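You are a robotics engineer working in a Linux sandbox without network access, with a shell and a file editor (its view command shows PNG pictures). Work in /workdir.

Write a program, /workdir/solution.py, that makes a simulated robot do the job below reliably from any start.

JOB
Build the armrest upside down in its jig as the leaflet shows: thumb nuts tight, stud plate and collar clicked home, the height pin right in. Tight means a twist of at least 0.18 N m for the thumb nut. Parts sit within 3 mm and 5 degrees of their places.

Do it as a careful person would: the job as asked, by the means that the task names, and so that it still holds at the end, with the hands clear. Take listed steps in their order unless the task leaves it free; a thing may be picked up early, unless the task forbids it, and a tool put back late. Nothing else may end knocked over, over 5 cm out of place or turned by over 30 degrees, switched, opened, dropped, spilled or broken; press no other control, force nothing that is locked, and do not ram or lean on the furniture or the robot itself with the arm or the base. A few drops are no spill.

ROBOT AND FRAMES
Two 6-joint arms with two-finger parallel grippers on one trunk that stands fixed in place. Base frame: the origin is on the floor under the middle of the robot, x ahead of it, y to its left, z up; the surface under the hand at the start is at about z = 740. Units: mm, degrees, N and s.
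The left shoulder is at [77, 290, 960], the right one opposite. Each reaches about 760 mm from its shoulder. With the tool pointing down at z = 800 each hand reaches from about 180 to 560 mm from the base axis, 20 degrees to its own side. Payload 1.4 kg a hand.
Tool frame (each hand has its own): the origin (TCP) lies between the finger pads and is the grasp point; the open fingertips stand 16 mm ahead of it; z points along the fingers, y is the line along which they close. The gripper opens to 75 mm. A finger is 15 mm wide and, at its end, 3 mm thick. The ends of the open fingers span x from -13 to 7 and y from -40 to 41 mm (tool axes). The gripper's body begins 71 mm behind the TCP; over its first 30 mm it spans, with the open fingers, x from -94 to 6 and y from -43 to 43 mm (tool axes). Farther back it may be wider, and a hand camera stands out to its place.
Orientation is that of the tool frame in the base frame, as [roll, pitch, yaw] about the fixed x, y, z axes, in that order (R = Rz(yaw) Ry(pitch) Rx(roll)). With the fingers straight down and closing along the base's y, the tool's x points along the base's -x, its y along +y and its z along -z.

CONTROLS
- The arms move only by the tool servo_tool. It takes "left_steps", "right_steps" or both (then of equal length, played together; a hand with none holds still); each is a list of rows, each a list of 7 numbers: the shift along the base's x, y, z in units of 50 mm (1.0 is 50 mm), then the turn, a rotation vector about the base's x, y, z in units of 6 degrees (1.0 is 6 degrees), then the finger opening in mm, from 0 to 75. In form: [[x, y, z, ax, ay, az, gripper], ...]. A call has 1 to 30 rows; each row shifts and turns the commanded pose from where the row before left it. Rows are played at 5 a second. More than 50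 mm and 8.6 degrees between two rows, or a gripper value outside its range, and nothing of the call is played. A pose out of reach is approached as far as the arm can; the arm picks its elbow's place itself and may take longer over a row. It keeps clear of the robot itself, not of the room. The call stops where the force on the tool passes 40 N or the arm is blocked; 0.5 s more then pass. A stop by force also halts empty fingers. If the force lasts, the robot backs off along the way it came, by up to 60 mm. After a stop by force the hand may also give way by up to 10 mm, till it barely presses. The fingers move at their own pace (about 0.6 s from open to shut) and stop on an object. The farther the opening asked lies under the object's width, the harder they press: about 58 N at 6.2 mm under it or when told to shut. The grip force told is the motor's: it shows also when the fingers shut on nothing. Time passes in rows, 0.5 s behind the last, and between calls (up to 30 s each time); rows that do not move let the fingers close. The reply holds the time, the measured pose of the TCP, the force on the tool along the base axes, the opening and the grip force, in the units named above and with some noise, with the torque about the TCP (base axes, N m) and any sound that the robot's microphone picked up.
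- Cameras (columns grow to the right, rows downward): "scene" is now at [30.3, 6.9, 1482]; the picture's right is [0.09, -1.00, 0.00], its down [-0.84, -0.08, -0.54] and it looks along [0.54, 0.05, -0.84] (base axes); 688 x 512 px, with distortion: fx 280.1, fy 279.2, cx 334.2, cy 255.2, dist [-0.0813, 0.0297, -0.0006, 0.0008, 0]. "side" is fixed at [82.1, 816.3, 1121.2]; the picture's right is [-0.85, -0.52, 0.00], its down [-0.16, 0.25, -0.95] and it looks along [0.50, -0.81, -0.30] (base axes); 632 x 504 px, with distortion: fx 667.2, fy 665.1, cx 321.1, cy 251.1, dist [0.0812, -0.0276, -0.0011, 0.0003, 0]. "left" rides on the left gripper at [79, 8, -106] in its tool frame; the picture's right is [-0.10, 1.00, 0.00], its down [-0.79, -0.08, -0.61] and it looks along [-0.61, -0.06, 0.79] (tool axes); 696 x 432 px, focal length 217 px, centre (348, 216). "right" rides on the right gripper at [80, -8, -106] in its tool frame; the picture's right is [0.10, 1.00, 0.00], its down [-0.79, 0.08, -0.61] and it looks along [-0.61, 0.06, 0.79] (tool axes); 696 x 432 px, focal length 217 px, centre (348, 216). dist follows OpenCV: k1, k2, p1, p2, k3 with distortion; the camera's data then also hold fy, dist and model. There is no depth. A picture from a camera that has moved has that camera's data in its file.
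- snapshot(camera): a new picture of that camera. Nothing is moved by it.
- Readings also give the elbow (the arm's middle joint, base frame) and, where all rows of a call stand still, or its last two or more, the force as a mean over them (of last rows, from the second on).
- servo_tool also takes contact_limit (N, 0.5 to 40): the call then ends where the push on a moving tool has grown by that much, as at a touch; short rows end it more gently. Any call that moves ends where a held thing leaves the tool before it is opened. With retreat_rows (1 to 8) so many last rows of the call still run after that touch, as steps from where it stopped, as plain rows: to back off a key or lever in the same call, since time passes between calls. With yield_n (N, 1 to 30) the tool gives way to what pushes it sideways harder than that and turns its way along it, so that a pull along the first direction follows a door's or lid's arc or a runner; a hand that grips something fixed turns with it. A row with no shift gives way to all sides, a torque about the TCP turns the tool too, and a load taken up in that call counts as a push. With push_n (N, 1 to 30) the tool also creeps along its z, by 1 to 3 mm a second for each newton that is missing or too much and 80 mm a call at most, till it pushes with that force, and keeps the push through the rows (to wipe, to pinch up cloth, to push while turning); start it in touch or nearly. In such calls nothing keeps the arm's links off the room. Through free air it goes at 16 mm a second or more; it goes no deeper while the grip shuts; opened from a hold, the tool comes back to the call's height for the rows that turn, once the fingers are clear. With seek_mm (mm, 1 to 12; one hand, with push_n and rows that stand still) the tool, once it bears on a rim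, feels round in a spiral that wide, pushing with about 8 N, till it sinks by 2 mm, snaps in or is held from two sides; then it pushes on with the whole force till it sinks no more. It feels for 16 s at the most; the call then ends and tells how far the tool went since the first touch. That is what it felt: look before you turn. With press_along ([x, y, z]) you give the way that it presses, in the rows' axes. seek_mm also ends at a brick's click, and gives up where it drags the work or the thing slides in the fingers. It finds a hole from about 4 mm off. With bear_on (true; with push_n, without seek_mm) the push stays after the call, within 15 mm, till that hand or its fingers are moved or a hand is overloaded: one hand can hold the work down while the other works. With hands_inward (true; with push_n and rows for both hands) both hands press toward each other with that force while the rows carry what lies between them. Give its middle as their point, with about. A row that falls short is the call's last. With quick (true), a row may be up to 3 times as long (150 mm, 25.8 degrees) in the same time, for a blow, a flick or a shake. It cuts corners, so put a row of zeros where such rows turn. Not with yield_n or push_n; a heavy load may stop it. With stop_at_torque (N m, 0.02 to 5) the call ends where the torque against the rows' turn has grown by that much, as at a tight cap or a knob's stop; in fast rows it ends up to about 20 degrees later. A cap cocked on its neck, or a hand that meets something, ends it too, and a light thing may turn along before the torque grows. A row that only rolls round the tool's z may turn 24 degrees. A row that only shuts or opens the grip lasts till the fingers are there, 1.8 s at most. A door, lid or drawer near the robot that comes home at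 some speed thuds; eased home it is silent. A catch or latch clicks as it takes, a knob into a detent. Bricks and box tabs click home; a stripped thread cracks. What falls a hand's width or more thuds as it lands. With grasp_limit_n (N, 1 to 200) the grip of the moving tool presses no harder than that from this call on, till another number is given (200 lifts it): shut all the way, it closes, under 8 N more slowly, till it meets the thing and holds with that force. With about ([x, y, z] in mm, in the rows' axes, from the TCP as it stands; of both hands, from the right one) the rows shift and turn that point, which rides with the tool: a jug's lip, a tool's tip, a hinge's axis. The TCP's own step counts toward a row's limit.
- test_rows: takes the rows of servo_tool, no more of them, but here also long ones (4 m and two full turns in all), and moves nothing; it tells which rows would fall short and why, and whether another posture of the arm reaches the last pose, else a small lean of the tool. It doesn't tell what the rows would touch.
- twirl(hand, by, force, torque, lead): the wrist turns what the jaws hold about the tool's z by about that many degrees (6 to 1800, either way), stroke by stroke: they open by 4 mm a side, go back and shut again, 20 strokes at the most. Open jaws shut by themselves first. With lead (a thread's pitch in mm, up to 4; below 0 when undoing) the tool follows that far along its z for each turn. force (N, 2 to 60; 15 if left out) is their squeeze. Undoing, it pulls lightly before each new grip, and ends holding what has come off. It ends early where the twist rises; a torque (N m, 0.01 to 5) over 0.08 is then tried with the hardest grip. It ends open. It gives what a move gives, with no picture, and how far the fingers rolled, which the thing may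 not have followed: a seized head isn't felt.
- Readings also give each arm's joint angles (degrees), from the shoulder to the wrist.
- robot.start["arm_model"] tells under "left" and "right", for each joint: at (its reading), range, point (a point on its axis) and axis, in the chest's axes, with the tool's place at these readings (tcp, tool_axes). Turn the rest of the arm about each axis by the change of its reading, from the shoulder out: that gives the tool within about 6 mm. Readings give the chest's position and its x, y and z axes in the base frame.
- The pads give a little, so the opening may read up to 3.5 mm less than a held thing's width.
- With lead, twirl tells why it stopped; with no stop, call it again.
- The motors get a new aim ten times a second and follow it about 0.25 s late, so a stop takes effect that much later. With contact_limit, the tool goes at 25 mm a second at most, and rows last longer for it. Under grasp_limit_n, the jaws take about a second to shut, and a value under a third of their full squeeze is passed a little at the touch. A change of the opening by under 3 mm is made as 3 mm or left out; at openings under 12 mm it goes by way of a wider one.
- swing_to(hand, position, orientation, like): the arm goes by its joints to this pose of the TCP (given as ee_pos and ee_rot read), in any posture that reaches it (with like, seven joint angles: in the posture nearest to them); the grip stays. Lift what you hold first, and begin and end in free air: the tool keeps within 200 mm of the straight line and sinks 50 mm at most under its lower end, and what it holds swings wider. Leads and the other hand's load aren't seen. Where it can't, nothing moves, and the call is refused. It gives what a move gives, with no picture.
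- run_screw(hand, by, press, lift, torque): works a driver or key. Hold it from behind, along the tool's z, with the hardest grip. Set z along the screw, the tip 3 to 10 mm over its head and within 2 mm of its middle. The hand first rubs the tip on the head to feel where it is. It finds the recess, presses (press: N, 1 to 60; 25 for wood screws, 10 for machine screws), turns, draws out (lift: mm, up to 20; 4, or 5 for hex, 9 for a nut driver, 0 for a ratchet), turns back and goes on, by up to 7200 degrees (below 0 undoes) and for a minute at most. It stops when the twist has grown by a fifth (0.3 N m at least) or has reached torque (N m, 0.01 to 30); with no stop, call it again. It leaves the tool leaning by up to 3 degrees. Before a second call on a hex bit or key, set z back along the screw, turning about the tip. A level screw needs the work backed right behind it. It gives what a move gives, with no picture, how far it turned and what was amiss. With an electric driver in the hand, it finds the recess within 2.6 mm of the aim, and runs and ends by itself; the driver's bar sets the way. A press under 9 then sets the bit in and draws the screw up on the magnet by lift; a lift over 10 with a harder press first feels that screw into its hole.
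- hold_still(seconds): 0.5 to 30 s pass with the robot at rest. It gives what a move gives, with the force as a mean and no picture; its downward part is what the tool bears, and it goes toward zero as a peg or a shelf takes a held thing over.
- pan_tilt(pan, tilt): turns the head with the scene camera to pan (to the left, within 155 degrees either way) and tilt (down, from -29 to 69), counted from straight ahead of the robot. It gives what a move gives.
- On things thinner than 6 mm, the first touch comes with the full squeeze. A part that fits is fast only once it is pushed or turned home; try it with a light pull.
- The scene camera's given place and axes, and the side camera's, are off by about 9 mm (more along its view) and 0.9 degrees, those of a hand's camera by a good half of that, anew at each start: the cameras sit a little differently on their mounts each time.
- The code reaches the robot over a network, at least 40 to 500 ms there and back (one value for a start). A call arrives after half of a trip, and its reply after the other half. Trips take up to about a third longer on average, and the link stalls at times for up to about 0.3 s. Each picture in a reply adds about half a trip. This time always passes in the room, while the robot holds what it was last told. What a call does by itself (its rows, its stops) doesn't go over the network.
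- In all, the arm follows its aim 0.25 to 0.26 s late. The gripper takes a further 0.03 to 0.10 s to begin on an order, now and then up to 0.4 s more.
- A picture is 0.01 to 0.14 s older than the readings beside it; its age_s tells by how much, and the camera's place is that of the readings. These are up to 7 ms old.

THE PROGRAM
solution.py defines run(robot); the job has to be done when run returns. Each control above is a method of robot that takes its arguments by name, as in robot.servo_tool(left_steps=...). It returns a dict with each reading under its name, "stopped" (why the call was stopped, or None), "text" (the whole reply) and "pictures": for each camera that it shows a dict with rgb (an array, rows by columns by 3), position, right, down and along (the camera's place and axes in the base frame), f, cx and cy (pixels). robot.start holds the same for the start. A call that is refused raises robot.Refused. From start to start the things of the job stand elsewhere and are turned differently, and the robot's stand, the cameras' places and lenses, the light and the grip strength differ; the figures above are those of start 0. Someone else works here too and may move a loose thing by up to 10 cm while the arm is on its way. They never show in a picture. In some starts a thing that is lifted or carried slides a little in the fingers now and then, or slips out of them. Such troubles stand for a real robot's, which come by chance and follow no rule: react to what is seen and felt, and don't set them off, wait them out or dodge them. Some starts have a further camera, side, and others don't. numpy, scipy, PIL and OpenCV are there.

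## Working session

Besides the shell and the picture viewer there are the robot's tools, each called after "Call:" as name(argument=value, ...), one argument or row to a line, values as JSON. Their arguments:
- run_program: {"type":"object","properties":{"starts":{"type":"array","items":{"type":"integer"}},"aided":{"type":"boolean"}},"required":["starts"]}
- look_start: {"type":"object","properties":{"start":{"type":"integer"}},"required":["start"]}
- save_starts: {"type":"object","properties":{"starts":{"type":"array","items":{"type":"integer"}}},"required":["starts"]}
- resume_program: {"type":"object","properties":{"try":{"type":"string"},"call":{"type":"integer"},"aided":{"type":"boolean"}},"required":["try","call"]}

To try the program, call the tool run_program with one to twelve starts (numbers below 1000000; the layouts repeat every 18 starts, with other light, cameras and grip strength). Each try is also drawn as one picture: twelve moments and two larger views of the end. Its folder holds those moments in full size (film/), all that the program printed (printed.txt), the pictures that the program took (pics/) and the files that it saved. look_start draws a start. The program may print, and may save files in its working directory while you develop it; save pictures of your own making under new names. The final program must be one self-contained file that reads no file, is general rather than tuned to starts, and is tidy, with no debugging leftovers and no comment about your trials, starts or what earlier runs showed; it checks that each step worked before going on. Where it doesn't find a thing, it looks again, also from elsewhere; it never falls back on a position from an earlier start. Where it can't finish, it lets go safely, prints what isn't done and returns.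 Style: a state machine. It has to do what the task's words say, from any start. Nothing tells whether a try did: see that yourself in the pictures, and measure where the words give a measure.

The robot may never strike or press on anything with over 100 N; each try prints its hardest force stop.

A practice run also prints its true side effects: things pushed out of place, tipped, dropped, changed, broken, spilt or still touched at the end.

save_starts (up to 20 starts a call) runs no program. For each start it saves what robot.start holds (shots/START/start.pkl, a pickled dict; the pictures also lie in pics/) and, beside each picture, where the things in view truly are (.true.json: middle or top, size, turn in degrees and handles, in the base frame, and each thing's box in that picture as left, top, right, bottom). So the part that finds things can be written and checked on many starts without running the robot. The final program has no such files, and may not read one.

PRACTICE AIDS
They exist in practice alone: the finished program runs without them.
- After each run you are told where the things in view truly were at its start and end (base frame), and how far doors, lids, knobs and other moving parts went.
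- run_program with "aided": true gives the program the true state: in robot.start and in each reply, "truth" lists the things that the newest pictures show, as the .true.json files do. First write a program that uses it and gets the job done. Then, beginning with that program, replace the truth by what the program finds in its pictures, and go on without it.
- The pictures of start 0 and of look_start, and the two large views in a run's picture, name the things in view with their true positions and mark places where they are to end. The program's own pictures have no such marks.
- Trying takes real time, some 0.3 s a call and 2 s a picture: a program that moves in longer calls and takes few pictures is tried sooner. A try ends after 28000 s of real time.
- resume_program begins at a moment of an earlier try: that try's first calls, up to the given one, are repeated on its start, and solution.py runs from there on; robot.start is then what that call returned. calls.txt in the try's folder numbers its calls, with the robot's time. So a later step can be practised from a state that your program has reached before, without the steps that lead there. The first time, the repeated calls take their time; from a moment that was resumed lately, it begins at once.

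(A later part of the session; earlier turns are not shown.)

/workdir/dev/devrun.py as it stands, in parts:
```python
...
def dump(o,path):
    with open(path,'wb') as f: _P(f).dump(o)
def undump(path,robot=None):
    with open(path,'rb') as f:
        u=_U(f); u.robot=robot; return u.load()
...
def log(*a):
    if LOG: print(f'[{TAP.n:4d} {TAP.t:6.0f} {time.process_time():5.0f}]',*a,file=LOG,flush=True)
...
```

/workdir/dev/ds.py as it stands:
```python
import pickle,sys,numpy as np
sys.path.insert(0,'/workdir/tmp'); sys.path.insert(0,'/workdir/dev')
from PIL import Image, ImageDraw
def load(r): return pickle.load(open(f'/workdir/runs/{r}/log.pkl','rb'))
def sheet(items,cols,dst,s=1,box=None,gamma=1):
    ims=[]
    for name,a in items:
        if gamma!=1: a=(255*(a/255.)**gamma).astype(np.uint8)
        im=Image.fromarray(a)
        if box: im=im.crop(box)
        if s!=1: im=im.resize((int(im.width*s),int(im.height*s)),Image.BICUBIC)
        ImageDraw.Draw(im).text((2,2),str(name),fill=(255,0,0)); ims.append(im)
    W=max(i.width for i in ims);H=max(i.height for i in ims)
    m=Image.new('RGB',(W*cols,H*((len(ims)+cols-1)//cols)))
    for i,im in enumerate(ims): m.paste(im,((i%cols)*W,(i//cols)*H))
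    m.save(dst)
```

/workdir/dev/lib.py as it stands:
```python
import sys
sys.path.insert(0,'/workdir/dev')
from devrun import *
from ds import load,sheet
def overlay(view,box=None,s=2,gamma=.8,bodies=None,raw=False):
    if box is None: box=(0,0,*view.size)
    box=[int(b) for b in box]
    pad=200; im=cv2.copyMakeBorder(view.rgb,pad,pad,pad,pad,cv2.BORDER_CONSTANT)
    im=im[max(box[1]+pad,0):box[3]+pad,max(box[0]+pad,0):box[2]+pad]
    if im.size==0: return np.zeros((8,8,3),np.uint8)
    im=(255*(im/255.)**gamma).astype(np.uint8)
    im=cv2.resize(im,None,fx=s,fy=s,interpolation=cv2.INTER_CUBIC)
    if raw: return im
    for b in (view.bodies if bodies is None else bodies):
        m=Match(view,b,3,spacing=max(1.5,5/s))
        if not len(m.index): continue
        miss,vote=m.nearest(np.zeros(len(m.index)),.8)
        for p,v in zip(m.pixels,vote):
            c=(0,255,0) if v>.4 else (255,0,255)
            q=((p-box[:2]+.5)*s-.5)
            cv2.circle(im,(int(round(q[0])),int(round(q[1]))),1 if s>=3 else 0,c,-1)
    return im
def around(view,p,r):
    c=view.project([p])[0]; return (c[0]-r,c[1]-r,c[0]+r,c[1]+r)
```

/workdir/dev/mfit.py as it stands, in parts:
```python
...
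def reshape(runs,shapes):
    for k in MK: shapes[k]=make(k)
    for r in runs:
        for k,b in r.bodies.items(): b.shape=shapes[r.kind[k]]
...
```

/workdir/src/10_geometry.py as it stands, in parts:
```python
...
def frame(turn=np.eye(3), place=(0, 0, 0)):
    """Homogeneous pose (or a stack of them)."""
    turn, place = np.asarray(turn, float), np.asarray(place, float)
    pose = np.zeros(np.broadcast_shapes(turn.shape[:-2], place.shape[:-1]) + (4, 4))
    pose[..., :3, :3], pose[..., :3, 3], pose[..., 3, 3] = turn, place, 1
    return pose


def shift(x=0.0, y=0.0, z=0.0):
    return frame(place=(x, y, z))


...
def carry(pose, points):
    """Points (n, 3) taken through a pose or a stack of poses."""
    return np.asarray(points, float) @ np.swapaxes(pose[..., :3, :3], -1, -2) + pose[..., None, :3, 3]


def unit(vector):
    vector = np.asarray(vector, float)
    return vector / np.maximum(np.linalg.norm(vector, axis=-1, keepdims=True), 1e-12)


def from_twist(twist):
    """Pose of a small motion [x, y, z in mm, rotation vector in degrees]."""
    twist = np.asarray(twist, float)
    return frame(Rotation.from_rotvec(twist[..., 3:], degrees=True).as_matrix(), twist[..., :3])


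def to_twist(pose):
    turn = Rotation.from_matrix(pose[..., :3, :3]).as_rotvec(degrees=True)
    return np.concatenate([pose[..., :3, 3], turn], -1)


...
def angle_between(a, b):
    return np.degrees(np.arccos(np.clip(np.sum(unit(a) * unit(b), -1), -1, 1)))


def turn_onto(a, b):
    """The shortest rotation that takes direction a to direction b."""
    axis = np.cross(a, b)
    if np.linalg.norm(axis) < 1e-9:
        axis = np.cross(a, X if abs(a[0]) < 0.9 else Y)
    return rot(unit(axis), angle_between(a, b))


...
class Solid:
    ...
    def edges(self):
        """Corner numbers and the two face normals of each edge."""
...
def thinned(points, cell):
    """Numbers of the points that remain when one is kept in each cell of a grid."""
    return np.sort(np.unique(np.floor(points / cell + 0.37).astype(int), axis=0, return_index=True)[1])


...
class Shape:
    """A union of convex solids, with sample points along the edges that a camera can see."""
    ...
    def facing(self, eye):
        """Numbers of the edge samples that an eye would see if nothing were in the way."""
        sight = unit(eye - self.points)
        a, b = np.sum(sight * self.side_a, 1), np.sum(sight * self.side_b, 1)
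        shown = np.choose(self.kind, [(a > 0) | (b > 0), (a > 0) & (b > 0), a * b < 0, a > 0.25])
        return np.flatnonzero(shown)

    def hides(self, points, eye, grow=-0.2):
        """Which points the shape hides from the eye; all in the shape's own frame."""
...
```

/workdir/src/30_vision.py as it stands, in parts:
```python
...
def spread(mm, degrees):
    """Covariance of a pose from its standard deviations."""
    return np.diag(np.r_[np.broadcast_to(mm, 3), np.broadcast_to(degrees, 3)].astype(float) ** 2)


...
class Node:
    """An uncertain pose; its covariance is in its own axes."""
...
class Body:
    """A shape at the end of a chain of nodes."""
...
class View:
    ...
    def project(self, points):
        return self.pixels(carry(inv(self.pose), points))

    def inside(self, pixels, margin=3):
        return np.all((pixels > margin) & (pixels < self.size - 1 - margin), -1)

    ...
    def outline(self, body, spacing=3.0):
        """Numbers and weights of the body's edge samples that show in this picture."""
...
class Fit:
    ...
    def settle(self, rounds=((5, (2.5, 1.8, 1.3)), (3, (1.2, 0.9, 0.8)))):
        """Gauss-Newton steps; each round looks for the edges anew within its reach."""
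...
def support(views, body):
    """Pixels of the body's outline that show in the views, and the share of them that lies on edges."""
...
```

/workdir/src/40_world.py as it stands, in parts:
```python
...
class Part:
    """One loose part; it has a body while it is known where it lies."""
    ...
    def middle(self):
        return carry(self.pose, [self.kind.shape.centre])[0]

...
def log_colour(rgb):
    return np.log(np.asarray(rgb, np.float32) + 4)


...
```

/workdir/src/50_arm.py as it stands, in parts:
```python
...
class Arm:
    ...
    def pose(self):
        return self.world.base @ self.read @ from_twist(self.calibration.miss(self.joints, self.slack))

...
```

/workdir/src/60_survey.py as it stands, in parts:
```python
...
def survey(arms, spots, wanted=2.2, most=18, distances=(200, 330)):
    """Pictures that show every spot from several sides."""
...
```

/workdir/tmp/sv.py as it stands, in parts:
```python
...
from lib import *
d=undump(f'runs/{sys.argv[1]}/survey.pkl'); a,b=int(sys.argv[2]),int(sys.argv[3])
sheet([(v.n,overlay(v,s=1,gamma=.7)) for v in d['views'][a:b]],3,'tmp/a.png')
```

Call:
run_program(
  starts=[9,10,11,12,13,14,15,16],
  aided=true,
)

```text
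start 9: the program ran to its end; ended at 93 s after 53 calls; force stops 0; side effects: none; picture: runs/010_start9/film.png
truly, at the start (base frame, mm): arm pad middle [619.0, 51.0, 753.0], turned 81.0 degrees; glide strip middle [608.0, 325.0, 760.0], turned -91.0 degrees; arm column middle [534.0, 327.0, 796.0], turned 94.0 degrees; spacer middle [518.0, -216.0, 752.0], turned -177.0 degrees; slide liner middle [467.0, -225.0, 768.0], turned -166.0 degrees; spacer middle [496.0, -163.0, 752.0], turned 153.0 degrees; slide liner middle [548.0, -138.0, 768.0], turned -159.0 degrees; seat bracket middle [627.0, -351.0, 751.0], turned -151.0 degrees; height pin middle [593.0, -225.0, 770.0], turned -90.0 degrees; stud plate middle [462.0, 324.0, 772.0], turned -98.0 degrees; thumb nut middle [423.0, -256.0, 759.0], turned -171.0 degrees; thumb nut middle [413.0, -325.0, 760.0], turned -90.0 degrees; column collar middle [501.0, -303.0, 759.0], turned -85.0 degrees
truly, at the end (base frame, mm): arm pad middle [619.0, 51.0, 753.0], turned 81.0 degrees; glide strip middle [608.0, 325.0, 760.0], turned -91.0 degrees; arm column middle [534.0, 327.0, 796.0], turned 94.0 degrees; spacer middle [518.0, -216.0, 752.0], turned -177.0 degrees; slide liner middle [467.0, -225.0, 768.0], turned -166.0 degrees; spacer middle [496.0, -163.0, 752.0], turned 153.0 degrees; slide liner middle [548.0, -138.0, 768.0], turned -159.0 degrees; seat bracket middle [627.0, -351.0, 751.0], turned -151.0 degrees; height pin middle [593.0, -225.0, 770.0], turned -90.0 degrees; stud plate middle [462.0, 324.0, 772.0], turned -98.0 degrees; thumb nut middle [423.0, -256.0, 759.0], turned -171.0 degrees; thumb nut middle [413.0, -325.0, 760.0], turned -90.0 degrees; column collar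 middle [501.0, -303.0, 759.0], turned -85.0 degrees; leaflet middle [796.0, 53.0, 873.0], turned -90.0 degrees; spring guide middle [543.0, 550.0, 756.0], turned -90.0 degrees
18 views 53 calls 23 pics 8 cpu

start 10: the program ran to its end; ended at 90 s after 52 calls; force stops 0; side effects: none; picture: runs/010_start10/film.png
truly, at the start (base frame, mm): arm pad middle [611.0, -77.0, 753.0], turned -88.0 degrees; glide strip middle [608.0, 225.0, 760.0], turned -91.0 degrees; arm column middle [515.0, 226.0, 796.0], turned -84.0 degrees; spacer middle [446.0, -267.0, 752.0], turned 154.0 degrees; slide liner middle [509.0, -279.0, 768.0], turned 42.0 degrees; spacer middle [595.0, -406.0, 752.0], turned 125.0 degrees; slide liner middle [439.0, -317.0, 768.0], turned 16.0 degrees; seat bracket middle [668.0, -329.0, 767.0], turned 168.0 degrees; height pin middle [585.0, -326.0, 770.0], turned -89.0 degrees; stud plate middle [443.0, 224.0, 772.0], turned -89.0 degrees; thumb nut middle [413.0, -365.0, 760.0], turned -90.0 degrees; thumb nut middle [346.0, -460.0, 753.0], turned -134.0 degrees; column collar middle [485.0, -405.0, 759.0], turned -95.0 degrees
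truly, at the end (base frame, mm): arm pad middle [611.0, -77.0, 753.0], turned -88.0 degrees; glide strip middle [608.0, 225.0, 760.0], turned -91.0 degrees; arm column middle [515.0, 226.0, 796.0], turned -84.0 degrees; spacer middle [446.0, -267.0, 752.0], turned 154.0 degrees; slide liner middle [509.0, -279.0, 768.0], turned 42.0 degrees; spacer middle [595.0, -406.0, 752.0], turned 125.0 degrees; slide liner middle [439.0, -317.0, 768.0], turned 16.0 degrees; seat bracket middle [668.0, -329.0, 767.0], turned 168.0 degrees; height pin middle [585.0, -326.0, 770.0], turned -89.0 degrees; stud plate middle [443.0, 224.0, 772.0], turned -89.0 degrees; thumb nut middle [413.0, -365.0, 760.0], turned -90.0 degrees; thumb nut middle [346.0, -460.0, 753.0], turned -134.0 degrees; column collar middle [485.0, -405.0, 759.0], turned -95.0 degrees
18 views 52 calls 23 pics 8 cpu

start 11: the program ran to its end; ended at 104 s after 55 calls; force stops 0; side effects: none; picture: runs/010_start11/film.png
truly, at the start (base frame, mm): arm pad middle [317.0, 5.0, 753.0], turned -30.0 degrees; glide strip middle [608.0, 275.0, 760.0], turned -91.0 degrees; arm column middle [511.0, 267.0, 796.0], turned -91.0 degrees; spacer middle [460.0, -201.0, 752.0], turned -103.0 degrees; slide liner middle [588.0, -228.0, 768.0], turned -9.0 degrees; spacer middle [528.0, -266.0, 752.0], turned 164.0 degrees; slide liner middle [595.0, -329.0, 768.0], turned 146.0 degrees; seat bracket middle [523.0, -384.0, 762.0], turned 33.0 degrees; height pin middle [593.0, -275.0, 770.0], turned -90.0 degrees; stud plate middle [442.0, 275.0, 772.0], turned -94.0 degrees; thumb nut middle [413.0, -315.0, 760.0], turned -90.0 degrees; thumb nut middle [477.0, -260.0, 760.0], turned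 79.0 degrees; column collar middle [475.0, -318.0, 759.0], turned 157.0 degrees
truly, at the end (base frame, mm): arm pad middle [317.0, 5.0, 753.0], turned -30.0 degrees; glide strip middle [608.0, 275.0, 760.0], turned -91.0 degrees; arm column middle [511.0, 267.0, 796.0], turned -91.0 degrees; spacer middle [460.0, -201.0, 752.0], turned -103.0 degrees; slide liner middle [588.0, -228.0, 768.0], turned -9.0 degrees; spacer middle [528.0, -266.0, 752.0], turned 164.0 degrees; slide liner middle [595.0, -329.0, 768.0], turned 146.0 degrees; seat bracket middle [523.0, -384.0, 762.0], turned 33.0 degrees; height pin middle [593.0, -275.0, 770.0], turned -90.0 degrees; stud plate middle [442.0, 275.0, 772.0], turned -94.0 degrees; thumb nut middle [413.0, -315.0, 760.0], turned -90.0 degrees; thumb nut middle [477.0, -260.0, 760.0], turned 79.0 degrees; column collar middle [475.0, -318.0, 759.0], turned 157.0 degrees; spring guide middle [543.0, 500.0, 756.0], turned -90.0 degrees; lever paddle middle [473.0, 574.0, 768.0], turned 90.0 degrees; height lever middle [413.0, 595.0, 771.0], turned 180.0 degrees
18 views 55 calls 23 pics 8 cpu

start 12: the program ran to its end; ended at 109 s after 53 calls; force stops 0; side effects: none; picture: runs/010_start12/film.png
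truly, at the start (base frame, mm): arm pad middle [287.0, 6.0, 753.0], turned 36.0 degrees; glide strip middle [608.0, 325.0, 760.0], turned -91.0 degrees; arm column middle [524.0, 329.0, 796.0], turned -100.0 degrees; spacer middle [627.0, -181.0, 752.0], turned -68.0 degrees; slide liner middle [551.0, -160.0, 768.0], turned -8.0 degrees; spacer middle [494.0, -162.0, 752.0], turned -26.0 degrees; slide liner middle [430.0, -222.0, 768.0], turned -8.0 degrees; seat bracket middle [639.0, -302.0, 764.0], turned -172.0 degrees; height pin middle [593.0, -225.0, 770.0], turned -90.0 degrees; stud plate middle [447.0, 320.0, 772.0], turned -89.0 degrees; thumb nut middle [494.0, -213.0, 760.0], turned 91.0 degrees; thumb nut middle [413.0, -325.0, 760.0], turned -90.0 degrees; column collar middle [506.0, -313.0, 759.0], turned 95.0 degrees
truly, at the end (base frame, mm): arm pad middle [287.0, 6.0, 753.0], turned 36.0 degrees; glide strip middle [608.0, 325.0, 760.0], turned -91.0 degrees; arm column middle [524.0, 329.0, 796.0], turned -100.0 degrees; spacer middle [627.0, -181.0, 752.0], turned -68.0 degrees; slide liner middle [551.0, -160.0, 768.0], turned -8.0 degrees; spacer middle [494.0, -162.0, 752.0], turned -26.0 degrees; slide liner middle [430.0, -222.0, 768.0], turned -8.0 degrees; seat bracket middle [639.0, -302.0, 764.0], turned -172.0 degrees; height pin middle [593.0, -225.0, 770.0], turned -90.0 degrees; stud plate middle [447.0, 320.0, 772.0], turned -89.0 degrees; thumb nut middle [494.0, -213.0, 760.0], turned 91.0 degrees; thumb nut middle [413.0, -325.0, 760.0], turned -90.0 degrees; column collar middle [506.0, -313.0, 759.0], turned 95.0 degrees; spring guide middle [543.0, 550.0, 756.0], turned -90.0 degrees; knob cap middle [608.0, 590.0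, 756.0], turned -90.0 degrees; leaflet middle [802.0, 142.0, 873.0], turned -90.0 degrees
18 views 53 calls 23 pics 8 cpu

start 13: the program ran to its end; ended at 102 s after 53 calls; force stops 0; side effects: none; picture: runs/010_start13/film.png
truly, at the start (base frame, mm): arm pad middle [612.0, -7.0, 753.0], turned -85.0 degrees; glide strip middle [608.0, 275.0, 760.0], turned -91.0 degrees; arm column middle [513.0, 273.0, 796.0], turned 96.0 degrees; spacer middle [535.0, -269.0, 752.0], turned -131.0 degrees; slide liner middle [562.0, -207.0, 768.0], turned 7.0 degrees; spacer middle [487.0, -227.0, 752.0], turned 1.0 degrees; slide liner middle [432.0, -218.0, 768.0], turned 88.0 degrees; seat bracket middle [655.0, -305.0, 767.0], turned -166.0 degrees; height pin middle [593.0, -275.0, 770.0], turned -90.0 degrees; stud plate middle [428.0, 273.0, 772.0], turned -90.0 degrees; thumb nut middle [413.0, -315.0, 760.0], turned -90.0 degrees; thumb nut middle [413.0, -375.0, 760.0], turned -90.0 degrees; column collar middle [494.0, -335.0, 759.0], turned -85.0 degrees; lever paddle middle [473.0, 574.0, 768.0], turned 90.0 degrees; height lever middle [413.0, 595.0, 771.0], turned 180.0 degrees; spring guide middle [543.0, 500.0, 756.0], turned -90.0 degrees
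truly, at the end (base frame, mm): arm pad middle [612.0, -7.0, 753.0], turned -85.0 degrees; glide strip middle [608.0, 275.0, 760.0], turned -91.0 degrees; arm column middle [513.0, 273.0, 796.0], turned 96.0 degrees; spacer middle [535.0, -269.0, 752.0], turned -131.0 degrees; slide liner middle [562.0, -207.0, 768.0], turned 7.0 degrees; spacer middle [487.0, -227.0, 752.0], turned 1.0 degrees; slide liner middle [432.0, -218.0, 768.0], turned 88.0 degrees; seat bracket middle [655.0, -305.0, 767.0], turned -166.0 degrees; height pin middle [593.0, -275.0, 770.0], turned -90.0 degrees; stud plate middle [428.0, 273.0, 772.0], turned -90.0 degrees; thumb nut middle [413.0, -315.0, 760.0], turned -90.0 degrees; thumb nut middle [413.0, -375.0, 760.0], turned -90.0 degrees; column collar middle [494.0, -335.0, 759.0], turned -85.0 degrees; spring guide middle [543.0, 500.0, 756.0], turned -90.0 degrees; height lever middle [413.0, 595.0, 771.0], turned 180.0 degrees; leaflet middle [808.0, -1.0, 873.0], turned -93.0 degrees
17 views 53 calls 23 pics 8 cpu

start 14: the program ran to its end; ended at 114 s after 54 calls; force stops 0; side effects: none; picture: runs/010_start14/film.png
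truly, at the start (base frame, mm): arm pad middle [349.0, -16.0, 753.0], turned -88.0 degrees; glide strip middle [608.0, 275.0, 760.0], turned -91.0 degrees; arm column middle [511.0, 267.0, 796.0], turned 98.0 degrees; spacer middle [627.0, -344.0, 752.0], turned -172.0 degrees; slide liner middle [523.0, -201.0, 768.0], turned -41.0 degrees; spacer middle [474.0, -228.0, 752.0], turned 82.0 degrees; slide liner middle [595.0, -216.0, 768.0], turned -91.0 degrees; seat bracket middle [561.0, -368.0, 753.0], turned -1.0 degrees; height pin middle [593.0, -275.0, 770.0], turned -90.0 degrees; stud plate middle [429.0, 279.0, 772.0], turned -89.0 degrees; thumb nut middle [425.0, -241.0, 760.0], turned -142.0 degrees; thumb nut middle [413.0, -375.0, 760.0], turned -90.0 degrees; column collar middle [471.0, -309.0, 759.0], turned -93.0 degrees
truly, at the end (base frame, mm): arm pad middle [349.0, -16.0, 753.0], turned -88.0 degrees; glide strip middle [608.0, 275.0, 760.0], turned -91.0 degrees; arm column middle [511.0, 267.0, 796.0], turned 98.0 degrees; spacer middle [627.0, -344.0, 752.0], turned -172.0 degrees; slide liner middle [523.0, -201.0, 768.0], turned -41.0 degrees; spacer middle [474.0, -228.0, 752.0], turned 82.0 degrees; slide liner middle [595.0, -216.0, 768.0], turned -91.0 degrees; seat bracket middle [561.0, -368.0, 753.0], turned -1.0 degrees; height pin middle [593.0, -275.0, 770.0], turned -90.0 degrees; stud plate middle [429.0, 279.0, 772.0], turned -89.0 degrees; thumb nut middle [425.0, -241.0, 760.0], turned -142.0 degrees; thumb nut middle [413.0, -375.0, 760.0], turned -90.0 degrees; column collar middle [471.0, -309.0, 759.0], turned -93.0 degrees; spring guide middle [543.0, 500.0, 756.0], turned -90.0 degrees; leaflet middle [798.0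, 52.0, 873.0], turned -87.0 degrees; tension knob middle [608.0, 625.0, 764.0], turned -90.0 degrees
16 views 54 calls 23 pics 8 cpu

start 15: the program ran to its end; ended at 97 s after 52 calls; force stops 0; side effects: none; picture: runs/010_start15/film.png
truly, at the start (base frame, mm): arm pad middle [373.0, 33.0, 753.0], turned -132.0 degrees; glide strip middle [658.0, 275.0, 760.0], turned -91.0 degrees; arm column middle [592.0, 276.0, 796.0], turned -92.0 degrees; spacer middle [629.0, -210.0, 752.0], turned 63.0 degrees; slide liner middle [542.0, -152.0, 760.0], turned -107.0 degrees; spacer middle [460.0, -271.0, 752.0], turned -80.0 degrees; slide liner middle [519.0, -229.0, 768.0], turned -47.0 degrees; seat bracket middle [453.0, -113.0, 751.0], turned 17.0 degrees; height pin middle [643.0, -275.0, 770.0], turned -90.0 degrees; stud plate middle [500.0, 275.0, 772.0], turned -82.0 degrees; thumb nut middle [415.0, -348.0, 752.0], turned -109.0 degrees; thumb nut middle [463.0, -375.0, 760.0], turned -90.0 degrees; column collar middle [545.0, -302.0, 759.0], turned -101.0 degrees; height lever middle [463.0, 595.0, 771.0], turned 180.0 degrees; spring guide middle [593.0, 500.0, 756.0], turned -90.0 degrees; pin cap middle [527.0, 652.0, 768.0], turned -170.0 degrees
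truly, at the end (base frame, mm): arm pad middle [373.0, 33.0, 753.0], turned -132.0 degrees; glide strip middle [658.0, 275.0, 760.0], turned -91.0 degrees; arm column middle [592.0, 276.0, 796.0], turned -92.0 degrees; spacer middle [629.0, -210.0, 752.0], turned 63.0 degrees; slide liner middle [542.0, -152.0, 760.0], turned -107.0 degrees; spacer middle [460.0, -271.0, 752.0], turned -80.0 degrees; slide liner middle [519.0, -229.0, 768.0], turned -47.0 degrees; seat bracket middle [453.0, -113.0, 751.0], turned 17.0 degrees; height pin middle [643.0, -275.0, 770.0], turned -90.0 degrees; stud plate middle [500.0, 275.0, 772.0], turned -82.0 degrees; thumb nut middle [415.0, -348.0, 752.0], turned -109.0 degrees; thumb nut middle [463.0, -375.0, 760.0], turned -90.0 degrees; column collar middle [545.0, -302.0, 759.0], turned -101.0 degrees; spring guide middle [593.0, 500.0, 756.0], turned -90.0 degrees; lever paddle middle [523.0, 574.0, 768.0], turned 90.0 degrees; tilt spring middle [593.0, 580.0, 768.0], turned -90.0 degrees
18 views 52 calls 23 pics 7 cpu

start 16: the program ran to its end; ended at 95 s after 52 calls; force stops 0; side effects: none; picture: runs/010_start16/film.png
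truly, at the start (base frame, mm): arm pad middle [314.0, -67.0, 753.0], turned -6.0 degrees; glide strip middle [608.0, 275.0, 760.0], turned -91.0 degrees; arm column middle [534.0, 274.0, 796.0], turned -85.0 degrees; spacer middle [445.0, -209.0, 752.0], turned 114.0 degrees; slide liner middle [513.0, -220.0, 768.0], turned 86.0 degrees; spacer middle [583.0, -226.0, 752.0], turned 5.0 degrees; slide liner middle [466.0, -268.0, 768.0], turned 169.0 degrees; seat bracket middle [639.0, -385.0, 747.0], turned 124.0 degrees; height pin middle [593.0, -275.0, 770.0], turned -90.0 degrees; stud plate middle [450.0, 268.0, 767.0], turned -98.0 degrees; thumb nut middle [413.0, -315.0, 760.0], turned -90.0 degrees; thumb nut middle [413.0, -375.0, 760.0], turned -90.0 degrees; column collar middle [465.0, -342.0, 759.0], turned -95.0 degrees
truly, at the end (base frame, mm): arm pad middle [314.0, -67.0, 753.0], turned -6.0 degrees; glide strip middle [608.0, 275.0, 760.0], turned -91.0 degrees; arm column middle [534.0, 274.0, 796.0], turned -85.0 degrees; spacer middle [445.0, -209.0, 752.0], turned 114.0 degrees; slide liner middle [513.0, -220.0, 768.0], turned 86.0 degrees; spacer middle [583.0, -226.0, 752.0], turned 5.0 degrees; slide liner middle [466.0, -268.0, 768.0], turned 169.0 degrees; seat bracket middle [639.0, -385.0, 747.0], turned 124.0 degrees; height pin middle [593.0, -275.0, 770.0], turned -90.0 degrees; stud plate middle [450.0, 268.0, 767.0], turned -98.0 degrees; thumb nut middle [413.0, -315.0, 760.0], turned -90.0 degrees; thumb nut middle [413.0, -375.0, 760.0], turned -90.0 degrees; column collar middle [465.0, -342.0, 759.0], turned -95.0 degrees; spring guide middle [543.0, 500.0, 756.0], turned -90.0 degrees; knob cap middle [608.0, 540.0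, 756.0], turned -90.0 degrees; tilt spring middle [543.0, 580.0, 768.0], turned -90.0 degrees
18 views 52 calls 23 pics 8 cpu
```

```bash
cd /workdir
cat > dev/sets.py <<'E'
import glob,json,numpy as np
def survey_path(s): return (glob.glob(f'/workdir/runs/008_start{s}/survey.pkl')+glob.glob(f'/workdir/runs/009_start{s}/survey.pkl')+glob.glob(f'/workdir/runs/010_start{s}/survey.pkl'))[0]
def truth(s):
    """true things of a layout in the bench frame"""
    T={}
    for f in sorted(glob.glob(f'/workdir/shots/{s%18}/pics/*.true.json')):
        for t in json.load(open(f))['things']: T[(t['name'],tuple(t['centre']))]=t
    g=[t for t in T.values() if t['name']=='glide strip'][0]
    yaw=-45 if s%18==17 else 0; c,sn=np.cos(np.radians(yaw)),np.sin(np.radians(yaw)); R=np.array([[c,-sn,0],[sn,c,0],[0,0,1]])
    o=np.array(g['centre'])-R@[100,275,20]
    return [dict(name=t['name'],centre=R.T@(np.array(t['centre'])-o),yaw=t['yaw']-yaw,tilt=t['tilt']) for t in T.values()]
E
cat > tmp/t3.py <<'E'
import sys,time; sys.path.insert(0,'dev')
from lib import *
from sets import *
LT={2:(268,-28,2),4:(287,-23,5),8:(314,0,0),9:(288,3,0),12:(294,92,0),13:(300,-1,-3),14:(290,52,3)}
for s in range(18):
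    d=undump(survey_path(s)); w=d['world']
    L=open(survey_path(s).replace('survey.pkl','log.txt')).read()
    a=to_twist(w.leaflet.pose@shift(96.5))[[0,1,5]]
    q=[support([v],w.leaflet) for v in d['views']]; q=np.array(q)
    print(s,'fails',L.count('FAILED'),'mount',L.count('mount True'),a,LT.get(s),'%.2f'%(q[:,0]@q[:,1]/q[:,0].sum()),'minq %.2f'%min(v.quality for v in d['views']))
E
timeout 300 python tmp/t3.py
```

```text
0 fails 0 mount 2 [312.4  -26.95   0.04] None 0.26 minq 0.57
1 fails 0 mount 2 [309.86  25.8    2.36] None 0.27 minq 0.47
2 fails 0 mount 2 [269.52 -37.02   1.67] (268, -28, 2) 0.26 minq 0.58
3 fails 0 mount 2 [319.06   1.48  -0.1 ] None 0.46 minq 0.44
4 fails 0 mount 2 [291.78 -25.93   5.  ] (287, -23, 5) 0.47 minq 0.55
5 fails 1 mount 2 [308.76 -10.08   0.05] None 0.23 minq 0.49
6 fails 0 mount 2 [315.52  -2.69  -0.11] None 0.35 minq 0.49
7 fails 0 mount 2 [306.94 -36.06   3.11] None 0.17 minq 0.57
8 fails 1 mount 2 [320.91  -0.58  -0.04] (314, 0, 0) 0.21 minq 0.48
9 fails 0 mount 2 [289.93   3.1   -0.53] (288, 3, 0) 0.40 minq 0.54
10 fails 0 mount 2 [271.65 -32.76  -6.59] None 0.28 minq 0.47
11 fails 0 mount 2 [306.31 -28.15  -1.45] None 0.26 minq 0.57
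12 fails 0 mount 2 [298.07  14.32  -0.54] (294, 92, 0) 0.27 minq 0.51
13 fails 1 mount 2 [300.94   1.52  -3.33] (300, -1, -3) 0.28 minq 0.57
14 fails 2 mount 2 [298.29 -33.83   2.97] (290, 52, 3) 0.27 minq 0.42
15 fails 0 mount 2 [304.9  -16.9    3.56] None 0.34 minq 0.48
16 fails 0 mount 2 [288.78  22.51   1.5 ] None 0.30 minq 0.57
17 fails 1 mount 2 [273.44 -67.3    1.44] None 0.45 minq 0.46
```

```bash
cd /workdir; cat > src/62_detect.py <<'E'
# ---------------------------------------------------------------- finding parts in pictures

class Aspects:
    """A few edge samples of a shape for each direction from which it may be seen."""

    WAYS = unit(np.c_[np.sqrt(1 - np.linspace(-0.995, 0.995, 140)[:, None] ** 2)
                      * rot(Z, np.arange(140) * 137.508)[:, :2, 0], np.linspace(-0.995, 0.995, 140)])
    known = {}

    def __init__(self, shape, count=48):
        picks, self.lengths = [], np.zeros(len(self.WAYS))
        for k, way in enumerate(self.WAYS):
            eye = shape.centre + max(260, 3 * shape.radius) * way
            index = shape.facing(eye)
            index = index[~shape.hides(shape.points[index], eye)]
            outer = (shape.side_a[index] @ way) * (shape.side_b[index] @ way) < 0
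            drawn = np.cumsum(shape.length[index] * np.linalg.norm(np.cross(shape.tangent[index], way), axis=1) * (1 + outer) / 2)
            picks.append(index[np.searchsorted(drawn, (np.arange(count) + 0.5) / count * drawn[-1])])
            self.lengths[k] = drawn[-1]
        self.points = np.swapaxes(shape.points[picks], 1, 2).astype(np.float32)
        self.tangents = np.swapaxes(shape.tangent[picks], 1, 2).astype(np.float32)

    @classmethod
    def of(cls, shape):
        if shape not in cls.known:
            cls.known[shape] = cls(shape)
        return cls.known[shape]


def silhouette(view, bodies):
    """The pixels that some bodies cover."""
    mask, back = np.zeros(view.size[::-1], np.uint8), inv(view.pose)
    for body in bodies:
        for solid in body.shape.solids:
            seen = carry(back @ body.pose, solid.points)
            if seen[:, 2].min() < 15 < seen[:, 2].max():
                front, behind = seen[seen[:, 2] > 15], seen[seen[:, 2] <= 15, None]
                cuts = behind + (front - behind) * (15 - behind[..., 2:]) / (front - behind)[..., 2:]
                seen = np.vstack([front, cuts.reshape(-1, 3)])
            if seen[:, 2].max() > 15:
                cv2.fillConvexPoly(mask, cv2.convexHull(np.rint(view.pixels(seen)).astype(np.int32)), 1)
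    return mask


class Evidence:
    """Maps of one picture that tell quickly how well a part would fit at many poses."""

    BINS, WIDTHS = 8, (3.0, 1.3)

    def __init__(self, view):
        self.view, self.back = view, inv(view.pose)
        grey = view.smooth.mean(2, keepdims=True)
        mixed = np.concatenate([grey, 0.8 * (view.smooth - grey)], 2)
        du, dv = (cv2.Sobel(mixed, -1, *order, scale=1 / 8) for order in ((1, 0), (0, 1)))
        uu, vv, uv = (cv2.GaussianBlur(np.sum(a * b, 2), (0, 0), 0.6) for a, b in ((du, du), (dv, dv), (du, dv)))
        slope, angle = np.hypot(uu - vv, 2 * uv) ** 0.5, np.arctan2(2 * uv, uu - vv) / 2
        pixels = np.dstack(np.meshgrid(*map(np.arange, view.size))).astype(np.float32)
        step = np.dstack([np.cos(angle), np.sin(angle)])
        ridge = slope >= np.maximum(*(cv2.remap(slope, pixels + k * step, None, cv2.INTER_LINEAR) for k in (1, -1)))
        ratio = (slope / (1 + 0.02 * cv2.erode(grey, np.ones((3, 3))))) ** 2
        strength = ridge * ratio / (ratio + 3)
        for body in view.bodies:
            if body.shape is BENCH:
                for u, v in np.rint(view.project(BENCH.points[view.outline(body, 1.0)[0]])).astype(int):
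                    strength[v - 1:v + 2, u - 1:u + 2] *= 0.5
        self.edges = np.zeros((len(self.WIDTHS), self.BINS) + slope.shape, np.int8)
        for k in range(self.BINS):
            along = (strength * np.maximum(np.cos(2 * (angle - np.pi * k / self.BINS)), 0) ** 2).astype(np.float32)
            for level, width in enumerate(self.WIDTHS):
                near = np.minimum(cv2.GaussianBlur(along, (0, 0), width) * width * 2.5, 1)
                self.edges[level, k] = 100 * (near - 0.7 * cv2.blur(near, (25, 25)) - 0.1)
        self.open = np.zeros(slope.shape, bool)
        self.open[2:-2, 2:-2] = True
        self.cover([body for body in view.bodies if body.shape not in (BENCH, RESTS, STAND)])

    def cover(self, bodies):
        """Leaves out what these bodies explain."""
        self.open &= cv2.dilate(silhouette(self.view, bodies), np.ones((5, 5))) == 0
        self.edges *= self.open

    def index(self, seen):
        """Flat pixel numbers of points (n, 3, m) in the camera's axes."""
        view, depth = self.view, np.maximum(seen[:, 2], 1)
        u, v = (np.clip(seen[:, k] / depth * np.float32(view.focal[k]) + np.float32(view.middle[k] + 0.5), 0, view.size[k] - 1)
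                .astype(np.int32) for k in (0, 1))
        return v * np.int32(view.size[0]) + u

    def score(self, shape, poses, level, stride=1):
        """Pixels of outline that lie on edges, less those that do not."""
        aspects, score = Aspects.of(shape), np.zeros(len(poses))
        middles = carry(self.back, poses[:, :3, :3] @ shape.centre + poses[:, :3, 3])
        scale = self.view.focal[0] / np.linalg.norm(middles, axis=1)
        some = np.flatnonzero((middles[:, 2] > 30) & (scale * shape.radius ** 0.25 > 0.9)
                              & self.view.inside(self.view.pixels(middles), -shape.radius / 2))
        local = (self.back @ poses[some]).astype(np.float32)
        turn = local[:, :3, :3]
        way = np.argmax(-np.einsum("nk,nkj->nj", middles[some], turn) @ aspects.WAYS.T, 1)
        seen = turn @ aspects.points[way, :, ::stride] + local[:, :3, 3:]
        along = turn @ aspects.tangents[way, :, ::stride]
        du, dv = (along[:, k] * seen[:, 2] - along[:, 2] * seen[:, k] for k in (0, 1))
        bins = np.rint(np.arctan2(du, -dv) * np.float32(self.BINS / np.pi)).astype(np.int32) % self.BINS
        votes = self.edges[level].ravel()[bins * self.open.size + self.index(seen)]
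        score[some] = votes.mean(1) / 100 * aspects.lengths[way] * np.minimum(scale[some], 1.3)
        return score


def evolve(poses, rate, shape, dice, rounds=((6, 0), (4, 0), (3, 0), (2, 0), (1.5, 1), (1, 1)), keep=120, young=10):
    """Improves the best of many poses by random changes; returns unlike ones, the best first."""
    marks = shape.centre + 0.6 * shape.radius * np.eye(3)
    for mm, level in rounds:
        score = rate(poses, level)
        order = np.argsort(-score)[:40 * keep]
        order = order[thinned(carry(poses[order], marks).reshape(-1, 9), 3 * mm + 0.3 * shape.radius)[:keep]]
        best = poses[order]
        count = (young * 3 / (1 + 6 * np.arange(len(best)) / keep)).astype(int)
        middles = np.repeat(best @ shift(*shape.centre), count, 0)
        twists = dice.standard_normal((len(middles), 6)) * mm * dice.uniform(0.3, 1, (len(middles), 1))
        twists[:, 3:] *= 70 / shape.radius
        twists[::2, 2:5] = 0
        places = frame(place=middles[:, :3, 3])
        poses = np.concatenate([best, places @ from_twist(twists) @ inv(places) @ middles @ shift(*-shape.centre)])
    score = rate(poses, rounds[-1][1])
    order = np.argsort(-score)
    return poses[order], score[order]
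E
cat > tmp/t4.py <<'E'
# bootstrap: poses of all parts from edges, seeded near the truth
import sys,time; sys.path.insert(0,'dev')
from lib import *
from sets import *
dice=np.random.default_rng(0)
def seeds(kind,c,n):
    R=rot(Z,dice.uniform(0,360,n))@np.array([turn_onto(r,-Z) for r in kind.rests])[dice.integers(len(kind.rests),size=n)]
    return R
for s in map(int,sys.argv[1:]):
    d=undump(survey_path(s)); w=d['world']; views=d['views']
    t=time.time(); ev=[Evidence(v) for v in views]; t1=time.time()-t
    out=[]
    T=truth(s)
    for kind in [COLUMN,PAD,PLATE,STRIP,NUT,PIN,LINER,COLLAR,BRACKET,SPACER]:
      for th in [t for t in T if t['name']==kind.name]:
        t=time.time(); n=6000 if kind is not BRACKET else 30000
        R=seeds(kind,th['centre'],n)
        R[::2]=Rotation.from_rotvec(dice.normal(size=(n//2,3))*(12 if kind is BRACKET else 5),degrees=True).as_matrix()@R[::2]
        c=kind.shape.centre if kind is not BRACKET else np.array([0,0,67.5])
        c=c+dice.normal(size=(n,3))*(2 if kind is not BRACKET else [2,20,3])
        P=frame(R,th['centre']-(R@c[...,None])[...,0])
        rate=lambda P,l:sum(e.score(kind.shape,P,l) for e in ev)
        P,sc=evolve(P,rate,kind.shape,dice)
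        part=Part(kind); part.put(P[0],spread(2,3))
        for v in views: v.bodies.append(part.body)
        Fit(views,[part.node]).settle()
        sup=support(views,part.body)
        for e in ev: e.cover([part.body])
        print(s,kind.name,'score %.0f'%sc[0],'sup %.0f %.2f'%sup,'d',part.middle-th['centre'],'tilt %.0f'%angle_between(part.pose[:3,2],Z),th['tilt'],'%.1fs'%(time.time()-t))
        out.append((kind,part.pose))
    dump(out,f'tmp/boot{s}.pkl')
    print('evidence %.1f'%t1)
E
timeout 400 python tmp/t4.py 0 5
```

```text
0 arm column score 1314 sup 6991 0.58 d [-0.36  0.32 -0.15] tilt 0 0 0.7s
0 arm pad score 1332 sup 7448 0.63 d [ 0.41  0.68 -0.83] tilt 0 0 0.8s
0 stud plate score 772 sup 4469 0.66 d [-0.64  0.31 -0.37] tilt 91 90 0.5s
0 glide strip score 791 sup 3268 0.77 d [ 0.48  0.16 -0.16] tilt 2 0 0.5s
0 thumb nut score 85 sup 810 0.64 d [ 0.31  0.17 -0.29] tilt 90 90 0.4s
0 thumb nut score 202 sup 1047 0.74 d [-0.17 -0.17  0.02] tilt 1 0 0.3s
0 height pin score 242 sup 1432 0.68 d [0.91 0.58 0.08] tilt 90 90 0.5s
0 slide liner score 227 sup 2011 0.56 d [0.28 0.06 0.15] tilt 180 180 0.5s
0 slide liner score 321 sup 2502 0.70 d [0.26 0.48 0.03] tilt 0 0 0.4s
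0 column collar score 493 sup 3213 0.64 d [-0.06  0.3  -0.03] tilt 0 0 0.5s
0 seat bracket score 722 sup 5607 0.69 d [ 0.05  0.62 -0.26] tilt 90 90 1.3s
0 spacer score 52 sup 443 0.74 d [ 0.48 -0.1  -0.22] tilt 3 0 0.3s
0 spacer score 83 sup 580 0.68 d [ 0.06  0.71 -0.72] tilt 2 0 0.3s
evidence 1.7
5 arm column score 1207 sup 5559 0.62 d [ 0.03  0.47 -0.74] tilt 0 0 0.5s
5 arm pad score 1302 sup 7844 0.64 d [ 2.14  0.14 -2.22] tilt 1 0 0.5s
5 stud plate score 940 sup 3877 0.75 d [-0.12  0.75  0.97] tilt 0 0 0.4s
5 glide strip score 788 sup 3003 0.82 d [ 0.62  0.03 -0.18] tilt 1 0 0.4s
5 thumb nut score 182 sup 891 0.79 d [-0.09 -0.14  0.16] tilt 1 0 0.3s
5 thumb nut score 173 sup 978 0.78 d [-0.07 -0.3   0.14] tilt 1 0 0.3s
5 height pin score 203 sup 1024 0.70 d [ 1.01  0.57 -0.05] tilt 91 90 0.3s
5 slide liner score 292 sup 1992 0.73 d [-0.07 -0.23 -0.22] tilt 81 81 0.4s
5 slide liner score 377 sup 2353 0.76 d [0.8  0.68 0.03] tilt 0 0 0.3s
5 column collar score 447 sup 2465 0.72 d [0.67 0.05 0.11] tilt 1 0 0.4s
5 seat bracket score 193 sup 3790 0.69 d [ 0.57  0.26 -0.32] tilt 77 77 1.1s
5 spacer score 125 sup 597 0.78 d [ 0.08  0.18 -0.53] tilt 1 0 0.3s
5 spacer score 155 sup 522 0.85 d [ 0.19 -0.06 -0.6 ] tilt 2 0 0.3s
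evidence 1.6
```

```bash
cd /workdir; (timeout 500 python tmp/t4.py 1 2 3 4 6 7 8 9 > tmp/o1.txt &  timeout 500 python tmp/t4.py 10 11 12 13 14 15 16 17 > tmp/o2.txt; wait); python - <<'E'
import re
for l in open('tmp/o1.txt').read().split('\n')+open('tmp/o2.txt').read().split('\n'):
    m=re.search(r'sup (\d+) ([\d.]+) d \[(.*)\] tilt (\d+) (\d+)',l)
    if m:
        d=[float(x) for x in m[3].split()]
        if max(map(abs,d))>2 or abs(int(m[4])-int(m[5]))>3 or float(m[2])<.55: print(l)
E
grep -c score tmp/o1.txt tmp/o2.txt
```

```text
2 spacer score 93 sup 513 0.55 d [-0.23  0.36  3.39] tilt 21 0 0.3s
3 spacer score 110 sup 503 0.75 d [ 0.33 -0.47 -0.54] tilt 6 0 0.3s
3 spacer score 94 sup 505 0.50 d [ 0.38 -0.87  2.58] tilt 23 0 0.3s
6 spacer score 94 sup 420 0.73 d [-0.18 -0.32 -0.77] tilt 7 0 0.3s
8 spacer score 111 sup 505 0.71 d [-0.21 -0.34 -0.52] tilt 4 0 0.3s
9 spacer score 145 sup 651 0.77 d [ 0.74  0.46 -0.38] tilt 4 0 0.3s
11 column collar score 355 sup 2999 0.53 d [ 0.79 -0.16  0.05] tilt 1 0 0.4s
11 spacer score 91 sup 554 0.72 d [ 0.66  0.15 -0.47] tilt 4 0 0.3s
12 arm column score 1305 sup 8520 0.50 d [-0.18  0.02 -0.16] tilt 0 0 0.4s
14 spacer score 74 sup 448 0.63 d [ 1.46 -0.21 -0.58] tilt 11 0 0.3s
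14 spacer score 75 sup 585 0.51 d [-0.5   0.52  2.97] tilt 24 0 0.3s
15 spacer score 77 sup 420 0.71 d [ 0.61  0.88 -0.79] tilt 4 0 0.3s
16 spacer score 112 sup 561 0.63 d [-0.95  1.   -0.41] tilt 18 0 0.3s
16 spacer score 104 sup 637 0.80 d [ 0.17  0.16 -0.8 ] tilt 4 0 0.3s
17 spacer score 136 sup 641 0.80 d [ 0.08 -0.18 -1.03] tilt 4 0 0.4s
tmp/o1.txt:104
tmp/o2.txt:104
```

```bash
cd /workdir; cat > tmp/t5.py <<'E'
import sys,time; sys.path.insert(0,'dev')
from lib import *
from sets import *
dice=np.random.default_rng(0)
data={}
for s in range(18):
    d=undump(survey_path(s)); w=d['world']; views=d['views']; parts=undump(f'tmp/boot{s}.pkl')
    bodies=[Body(k.shape,[Node(p)]) for k,p in parts]
    for v in views:
        col=log_colour(v.smooth); hand=[b for b in v.bodies if b.shape not in (BENCH,RESTS,STAND)]
        hm=cv2.dilate(silhouette(v,hand),np.ones((9,9)))
        wood=(cv2.erode(silhouette(v,[w.bench]),np.ones((5,5)))>0)&(hm==0)
        if wood.sum()<2000: continue
        ref=np.median(col[wood],0)
        ms=[silhouette(v,[b]) for b in bodies]; tot=sum(cv2.dilate(m,np.ones((3,3))) for m in ms)
        tab=Body(Shape([box((-200,200),(-480,400),(-1,0))],step=500),[])
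        table=(silhouette(v,[tab])>0)&(cv2.dilate(silhouette(v,[w.bench]),np.ones((5,5)))==0)&(hm==0)&(tot==0)
        tref=np.median(col[table],0) if table.sum()>500 else None
        def add(name,m):
            x=col[m]
            if len(x)>10: data.setdefault(name,[]).append((s,ref,tref,x[dice.integers(len(x),size=min(len(x),200))]))
        add('wood',wood&(tot==0)); add('table',table)
        for (k,p),b,m in zip(parts,bodies,ms):
            if np.linalg.norm(p[:3,3]-v.pose[:3,3])>400: continue
            mat=max(k.shape.solids,key=lambda s:np.prod(s.half)).material
            sh=copy.copy(k.shape); sh.solids=[x for x in sh.solids if x.material==mat]
            m=cv2.erode(silhouette(v,[Body(sh,b.chain)]),np.ones((3,3)))
            add(k.name,(m>0)&(tot==1)&(hm==0))
pickle.dump(data,open('tmp/colours.pkl','wb'))
E
timeout 500 python tmp/t5.py; cat > tmp/t6.py <<'E'
import sys,time; sys.path.insert(0,'dev')
from lib import *
data=pickle.load(open('tmp/colours.pkl','rb'))
A=np.array([[1/3,1/3,1/3],[1,0,-1],[-.5,1,-.5]])
for s in range(18):
    r=[(x[1],x[2]) for x in data['wood'] if x[0]==s and x[2] is not None]
    a=np.array([A@x[0] for x in r]); b=np.array([A@(x[1]-x[0]) for x in r])
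    print(s,'wood',a.mean(0),a.std(0),'table-wood',b.mean(0),b.std(0))
ims=[]
for name,L in data.items():
    x=np.vstack([(e[3]-e[1])@A.T for e in L])
    print(name,len(x),np.percentile(x,[10,50,90],axis=0).T.round(2).tolist())
    h=np.histogram2d(x[:,0],x[:,1],bins=(200,250),range=((-2.5,1.5),(-2.5,2.5)))[0][::-1]
    h=(255*(h/h.max())**.35).astype(np.uint8); im=np.dstack([h]*3); im[75,:,1]=100; im[:,125,1]=100; ims.append((name,im))
sheet(ims,4,'tmp/a.png',s=1.3)
E
timeout 100 python tmp/t6.py
```

```text
0 wood [4.58 0.4  0.05] [0.09 0.04 0.02] table-wood [ 0.15 -0.35 -0.04] [0.09 0.04 0.02]
1 wood [4.66 0.45 0.06] [0.1  0.04 0.02] table-wood [ 0.14 -0.37 -0.04] [0.09 0.03 0.02]
2 wood [4.59 0.42 0.07] [0.09 0.1  0.04] table-wood [ 0.11 -0.34 -0.03] [0.08 0.07 0.04]
3 wood [4.71 0.27 0.05] [0.13 0.11 0.03] table-wood [ 0.13 -0.31 -0.03] [0.09 0.06 0.03]
4 wood [4.69 0.42 0.06] [0.07 0.04 0.02] table-wood [ 0.12 -0.34 -0.03] [0.08 0.04 0.02]
5 wood [4.62 0.49 0.06] [0.14 0.06 0.02] table-wood [ 0.12 -0.36 -0.04] [0.08 0.05 0.02]
6 wood [4.69 0.53 0.07] [0.1  0.06 0.03] table-wood [ 0.17 -0.36 -0.04] [0.09 0.05 0.02]
7 wood [4.82 0.34 0.05] [0.16 0.04 0.01] table-wood [ 0.14 -0.36 -0.04] [0.08 0.03 0.01]
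8 wood [4.55 0.45 0.08] [0.12 0.07 0.03] table-wood [ 0.15 -0.36 -0.04] [0.1  0.06 0.02]
9 wood [4.41 0.36 0.04] [0.1  0.09 0.04] table-wood [ 0.05 -0.3  -0.03] [0.11 0.08 0.04]
10 wood [4.53 0.34 0.04] [0.09 0.06 0.03] table-wood [ 0.13 -0.35 -0.03] [0.06 0.06 0.03]
11 wood [4.84 0.48 0.06] [0.09 0.07 0.03] table-wood [ 0.13 -0.34 -0.04] [0.07 0.07 0.03]
12 wood [4.58 0.45 0.07] [0.17 0.07 0.02] table-wood [ 0.2  -0.32 -0.03] [0.13 0.06 0.02]
13 wood [4.69 0.31 0.03] [0.11 0.06 0.05] table-wood [ 0.08 -0.29 -0.02] [0.1  0.08 0.04]
14 wood [4.67 0.42 0.06] [0.09 0.09 0.03] table-wood [ 0.18 -0.31 -0.02] [0.06 0.07 0.04]
15 wood [4.73 0.39 0.07] [0.17 0.06 0.03] table-wood [ 0.16 -0.33 -0.03] [0.09 0.06 0.03]
16 wood [4.66 0.37 0.06] [0.13 0.05 0.03] table-wood [ 0.19 -0.33 -0.04] [0.06 0.05 0.02]
17 wood [4.82 0.34 0.04] [0.12 0.19 0.05] table-wood [ 0.13 -0.26 -0.03] [0.25 0.18 0.05]
wood 63600 [[-0.38, 0.03, 0.25], [-0.04, 0.04, 0.17], [-0.01, 0.01, 0.06]]
table 63600 [[-0.14, 0.13, 0.33], [-0.41, -0.35, -0.23], [-0.06, -0.04, 0.01]]
arm column 22995 [[-2.03, -1.05, -0.7], [-0.35, -0.19, 0.0], [-0.07, -0.02, 0.04]]
arm pad 20101 [[-1.34, -0.85, -0.58], [-0.45, -0.38, -0.25], [-0.09, -0.06, -0.01]]
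stud plate 24201 [[-0.73, -0.32, -0.03], [-1.25, -1.07, -0.59], [-0.11, -0.06, 0.0]]
glide strip 20730 [[0.16, 0.42, 0.59], [-0.3, -0.2, -0.08], [-0.05, -0.01, 0.04]]
slide liner 37862 [[-0.53, 0.22, 0.54], [-0.33, -0.26, -0.06], [-0.06, -0.04, -0.0]]
height pin 16191 [[-0.87, -0.59, -0.37], [0.53, 0.73, 0.86], [-0.51, -0.45, -0.3]]
column collar 20805 [[-0.59, -0.03, 0.13], [-0.42, -0.36, -0.22], [-0.08, -0.06, -0.04]]
spacer 30544 [[-0.51, 0.03, 0.32], [-0.36, -0.22, -0.01], [-0.07, -0.03, 0.01]]
thumb nut 37175 [[-0.76, -0.2, 0.03], [0.64, 1.12, 1.4], [0.23, 0.45, 0.59]]
seat bracket 19400 [[-0.46, -0.03, 0.3], [-0.39, -0.22, -0.05], [-0.07, -0.03, -0.0]]
```

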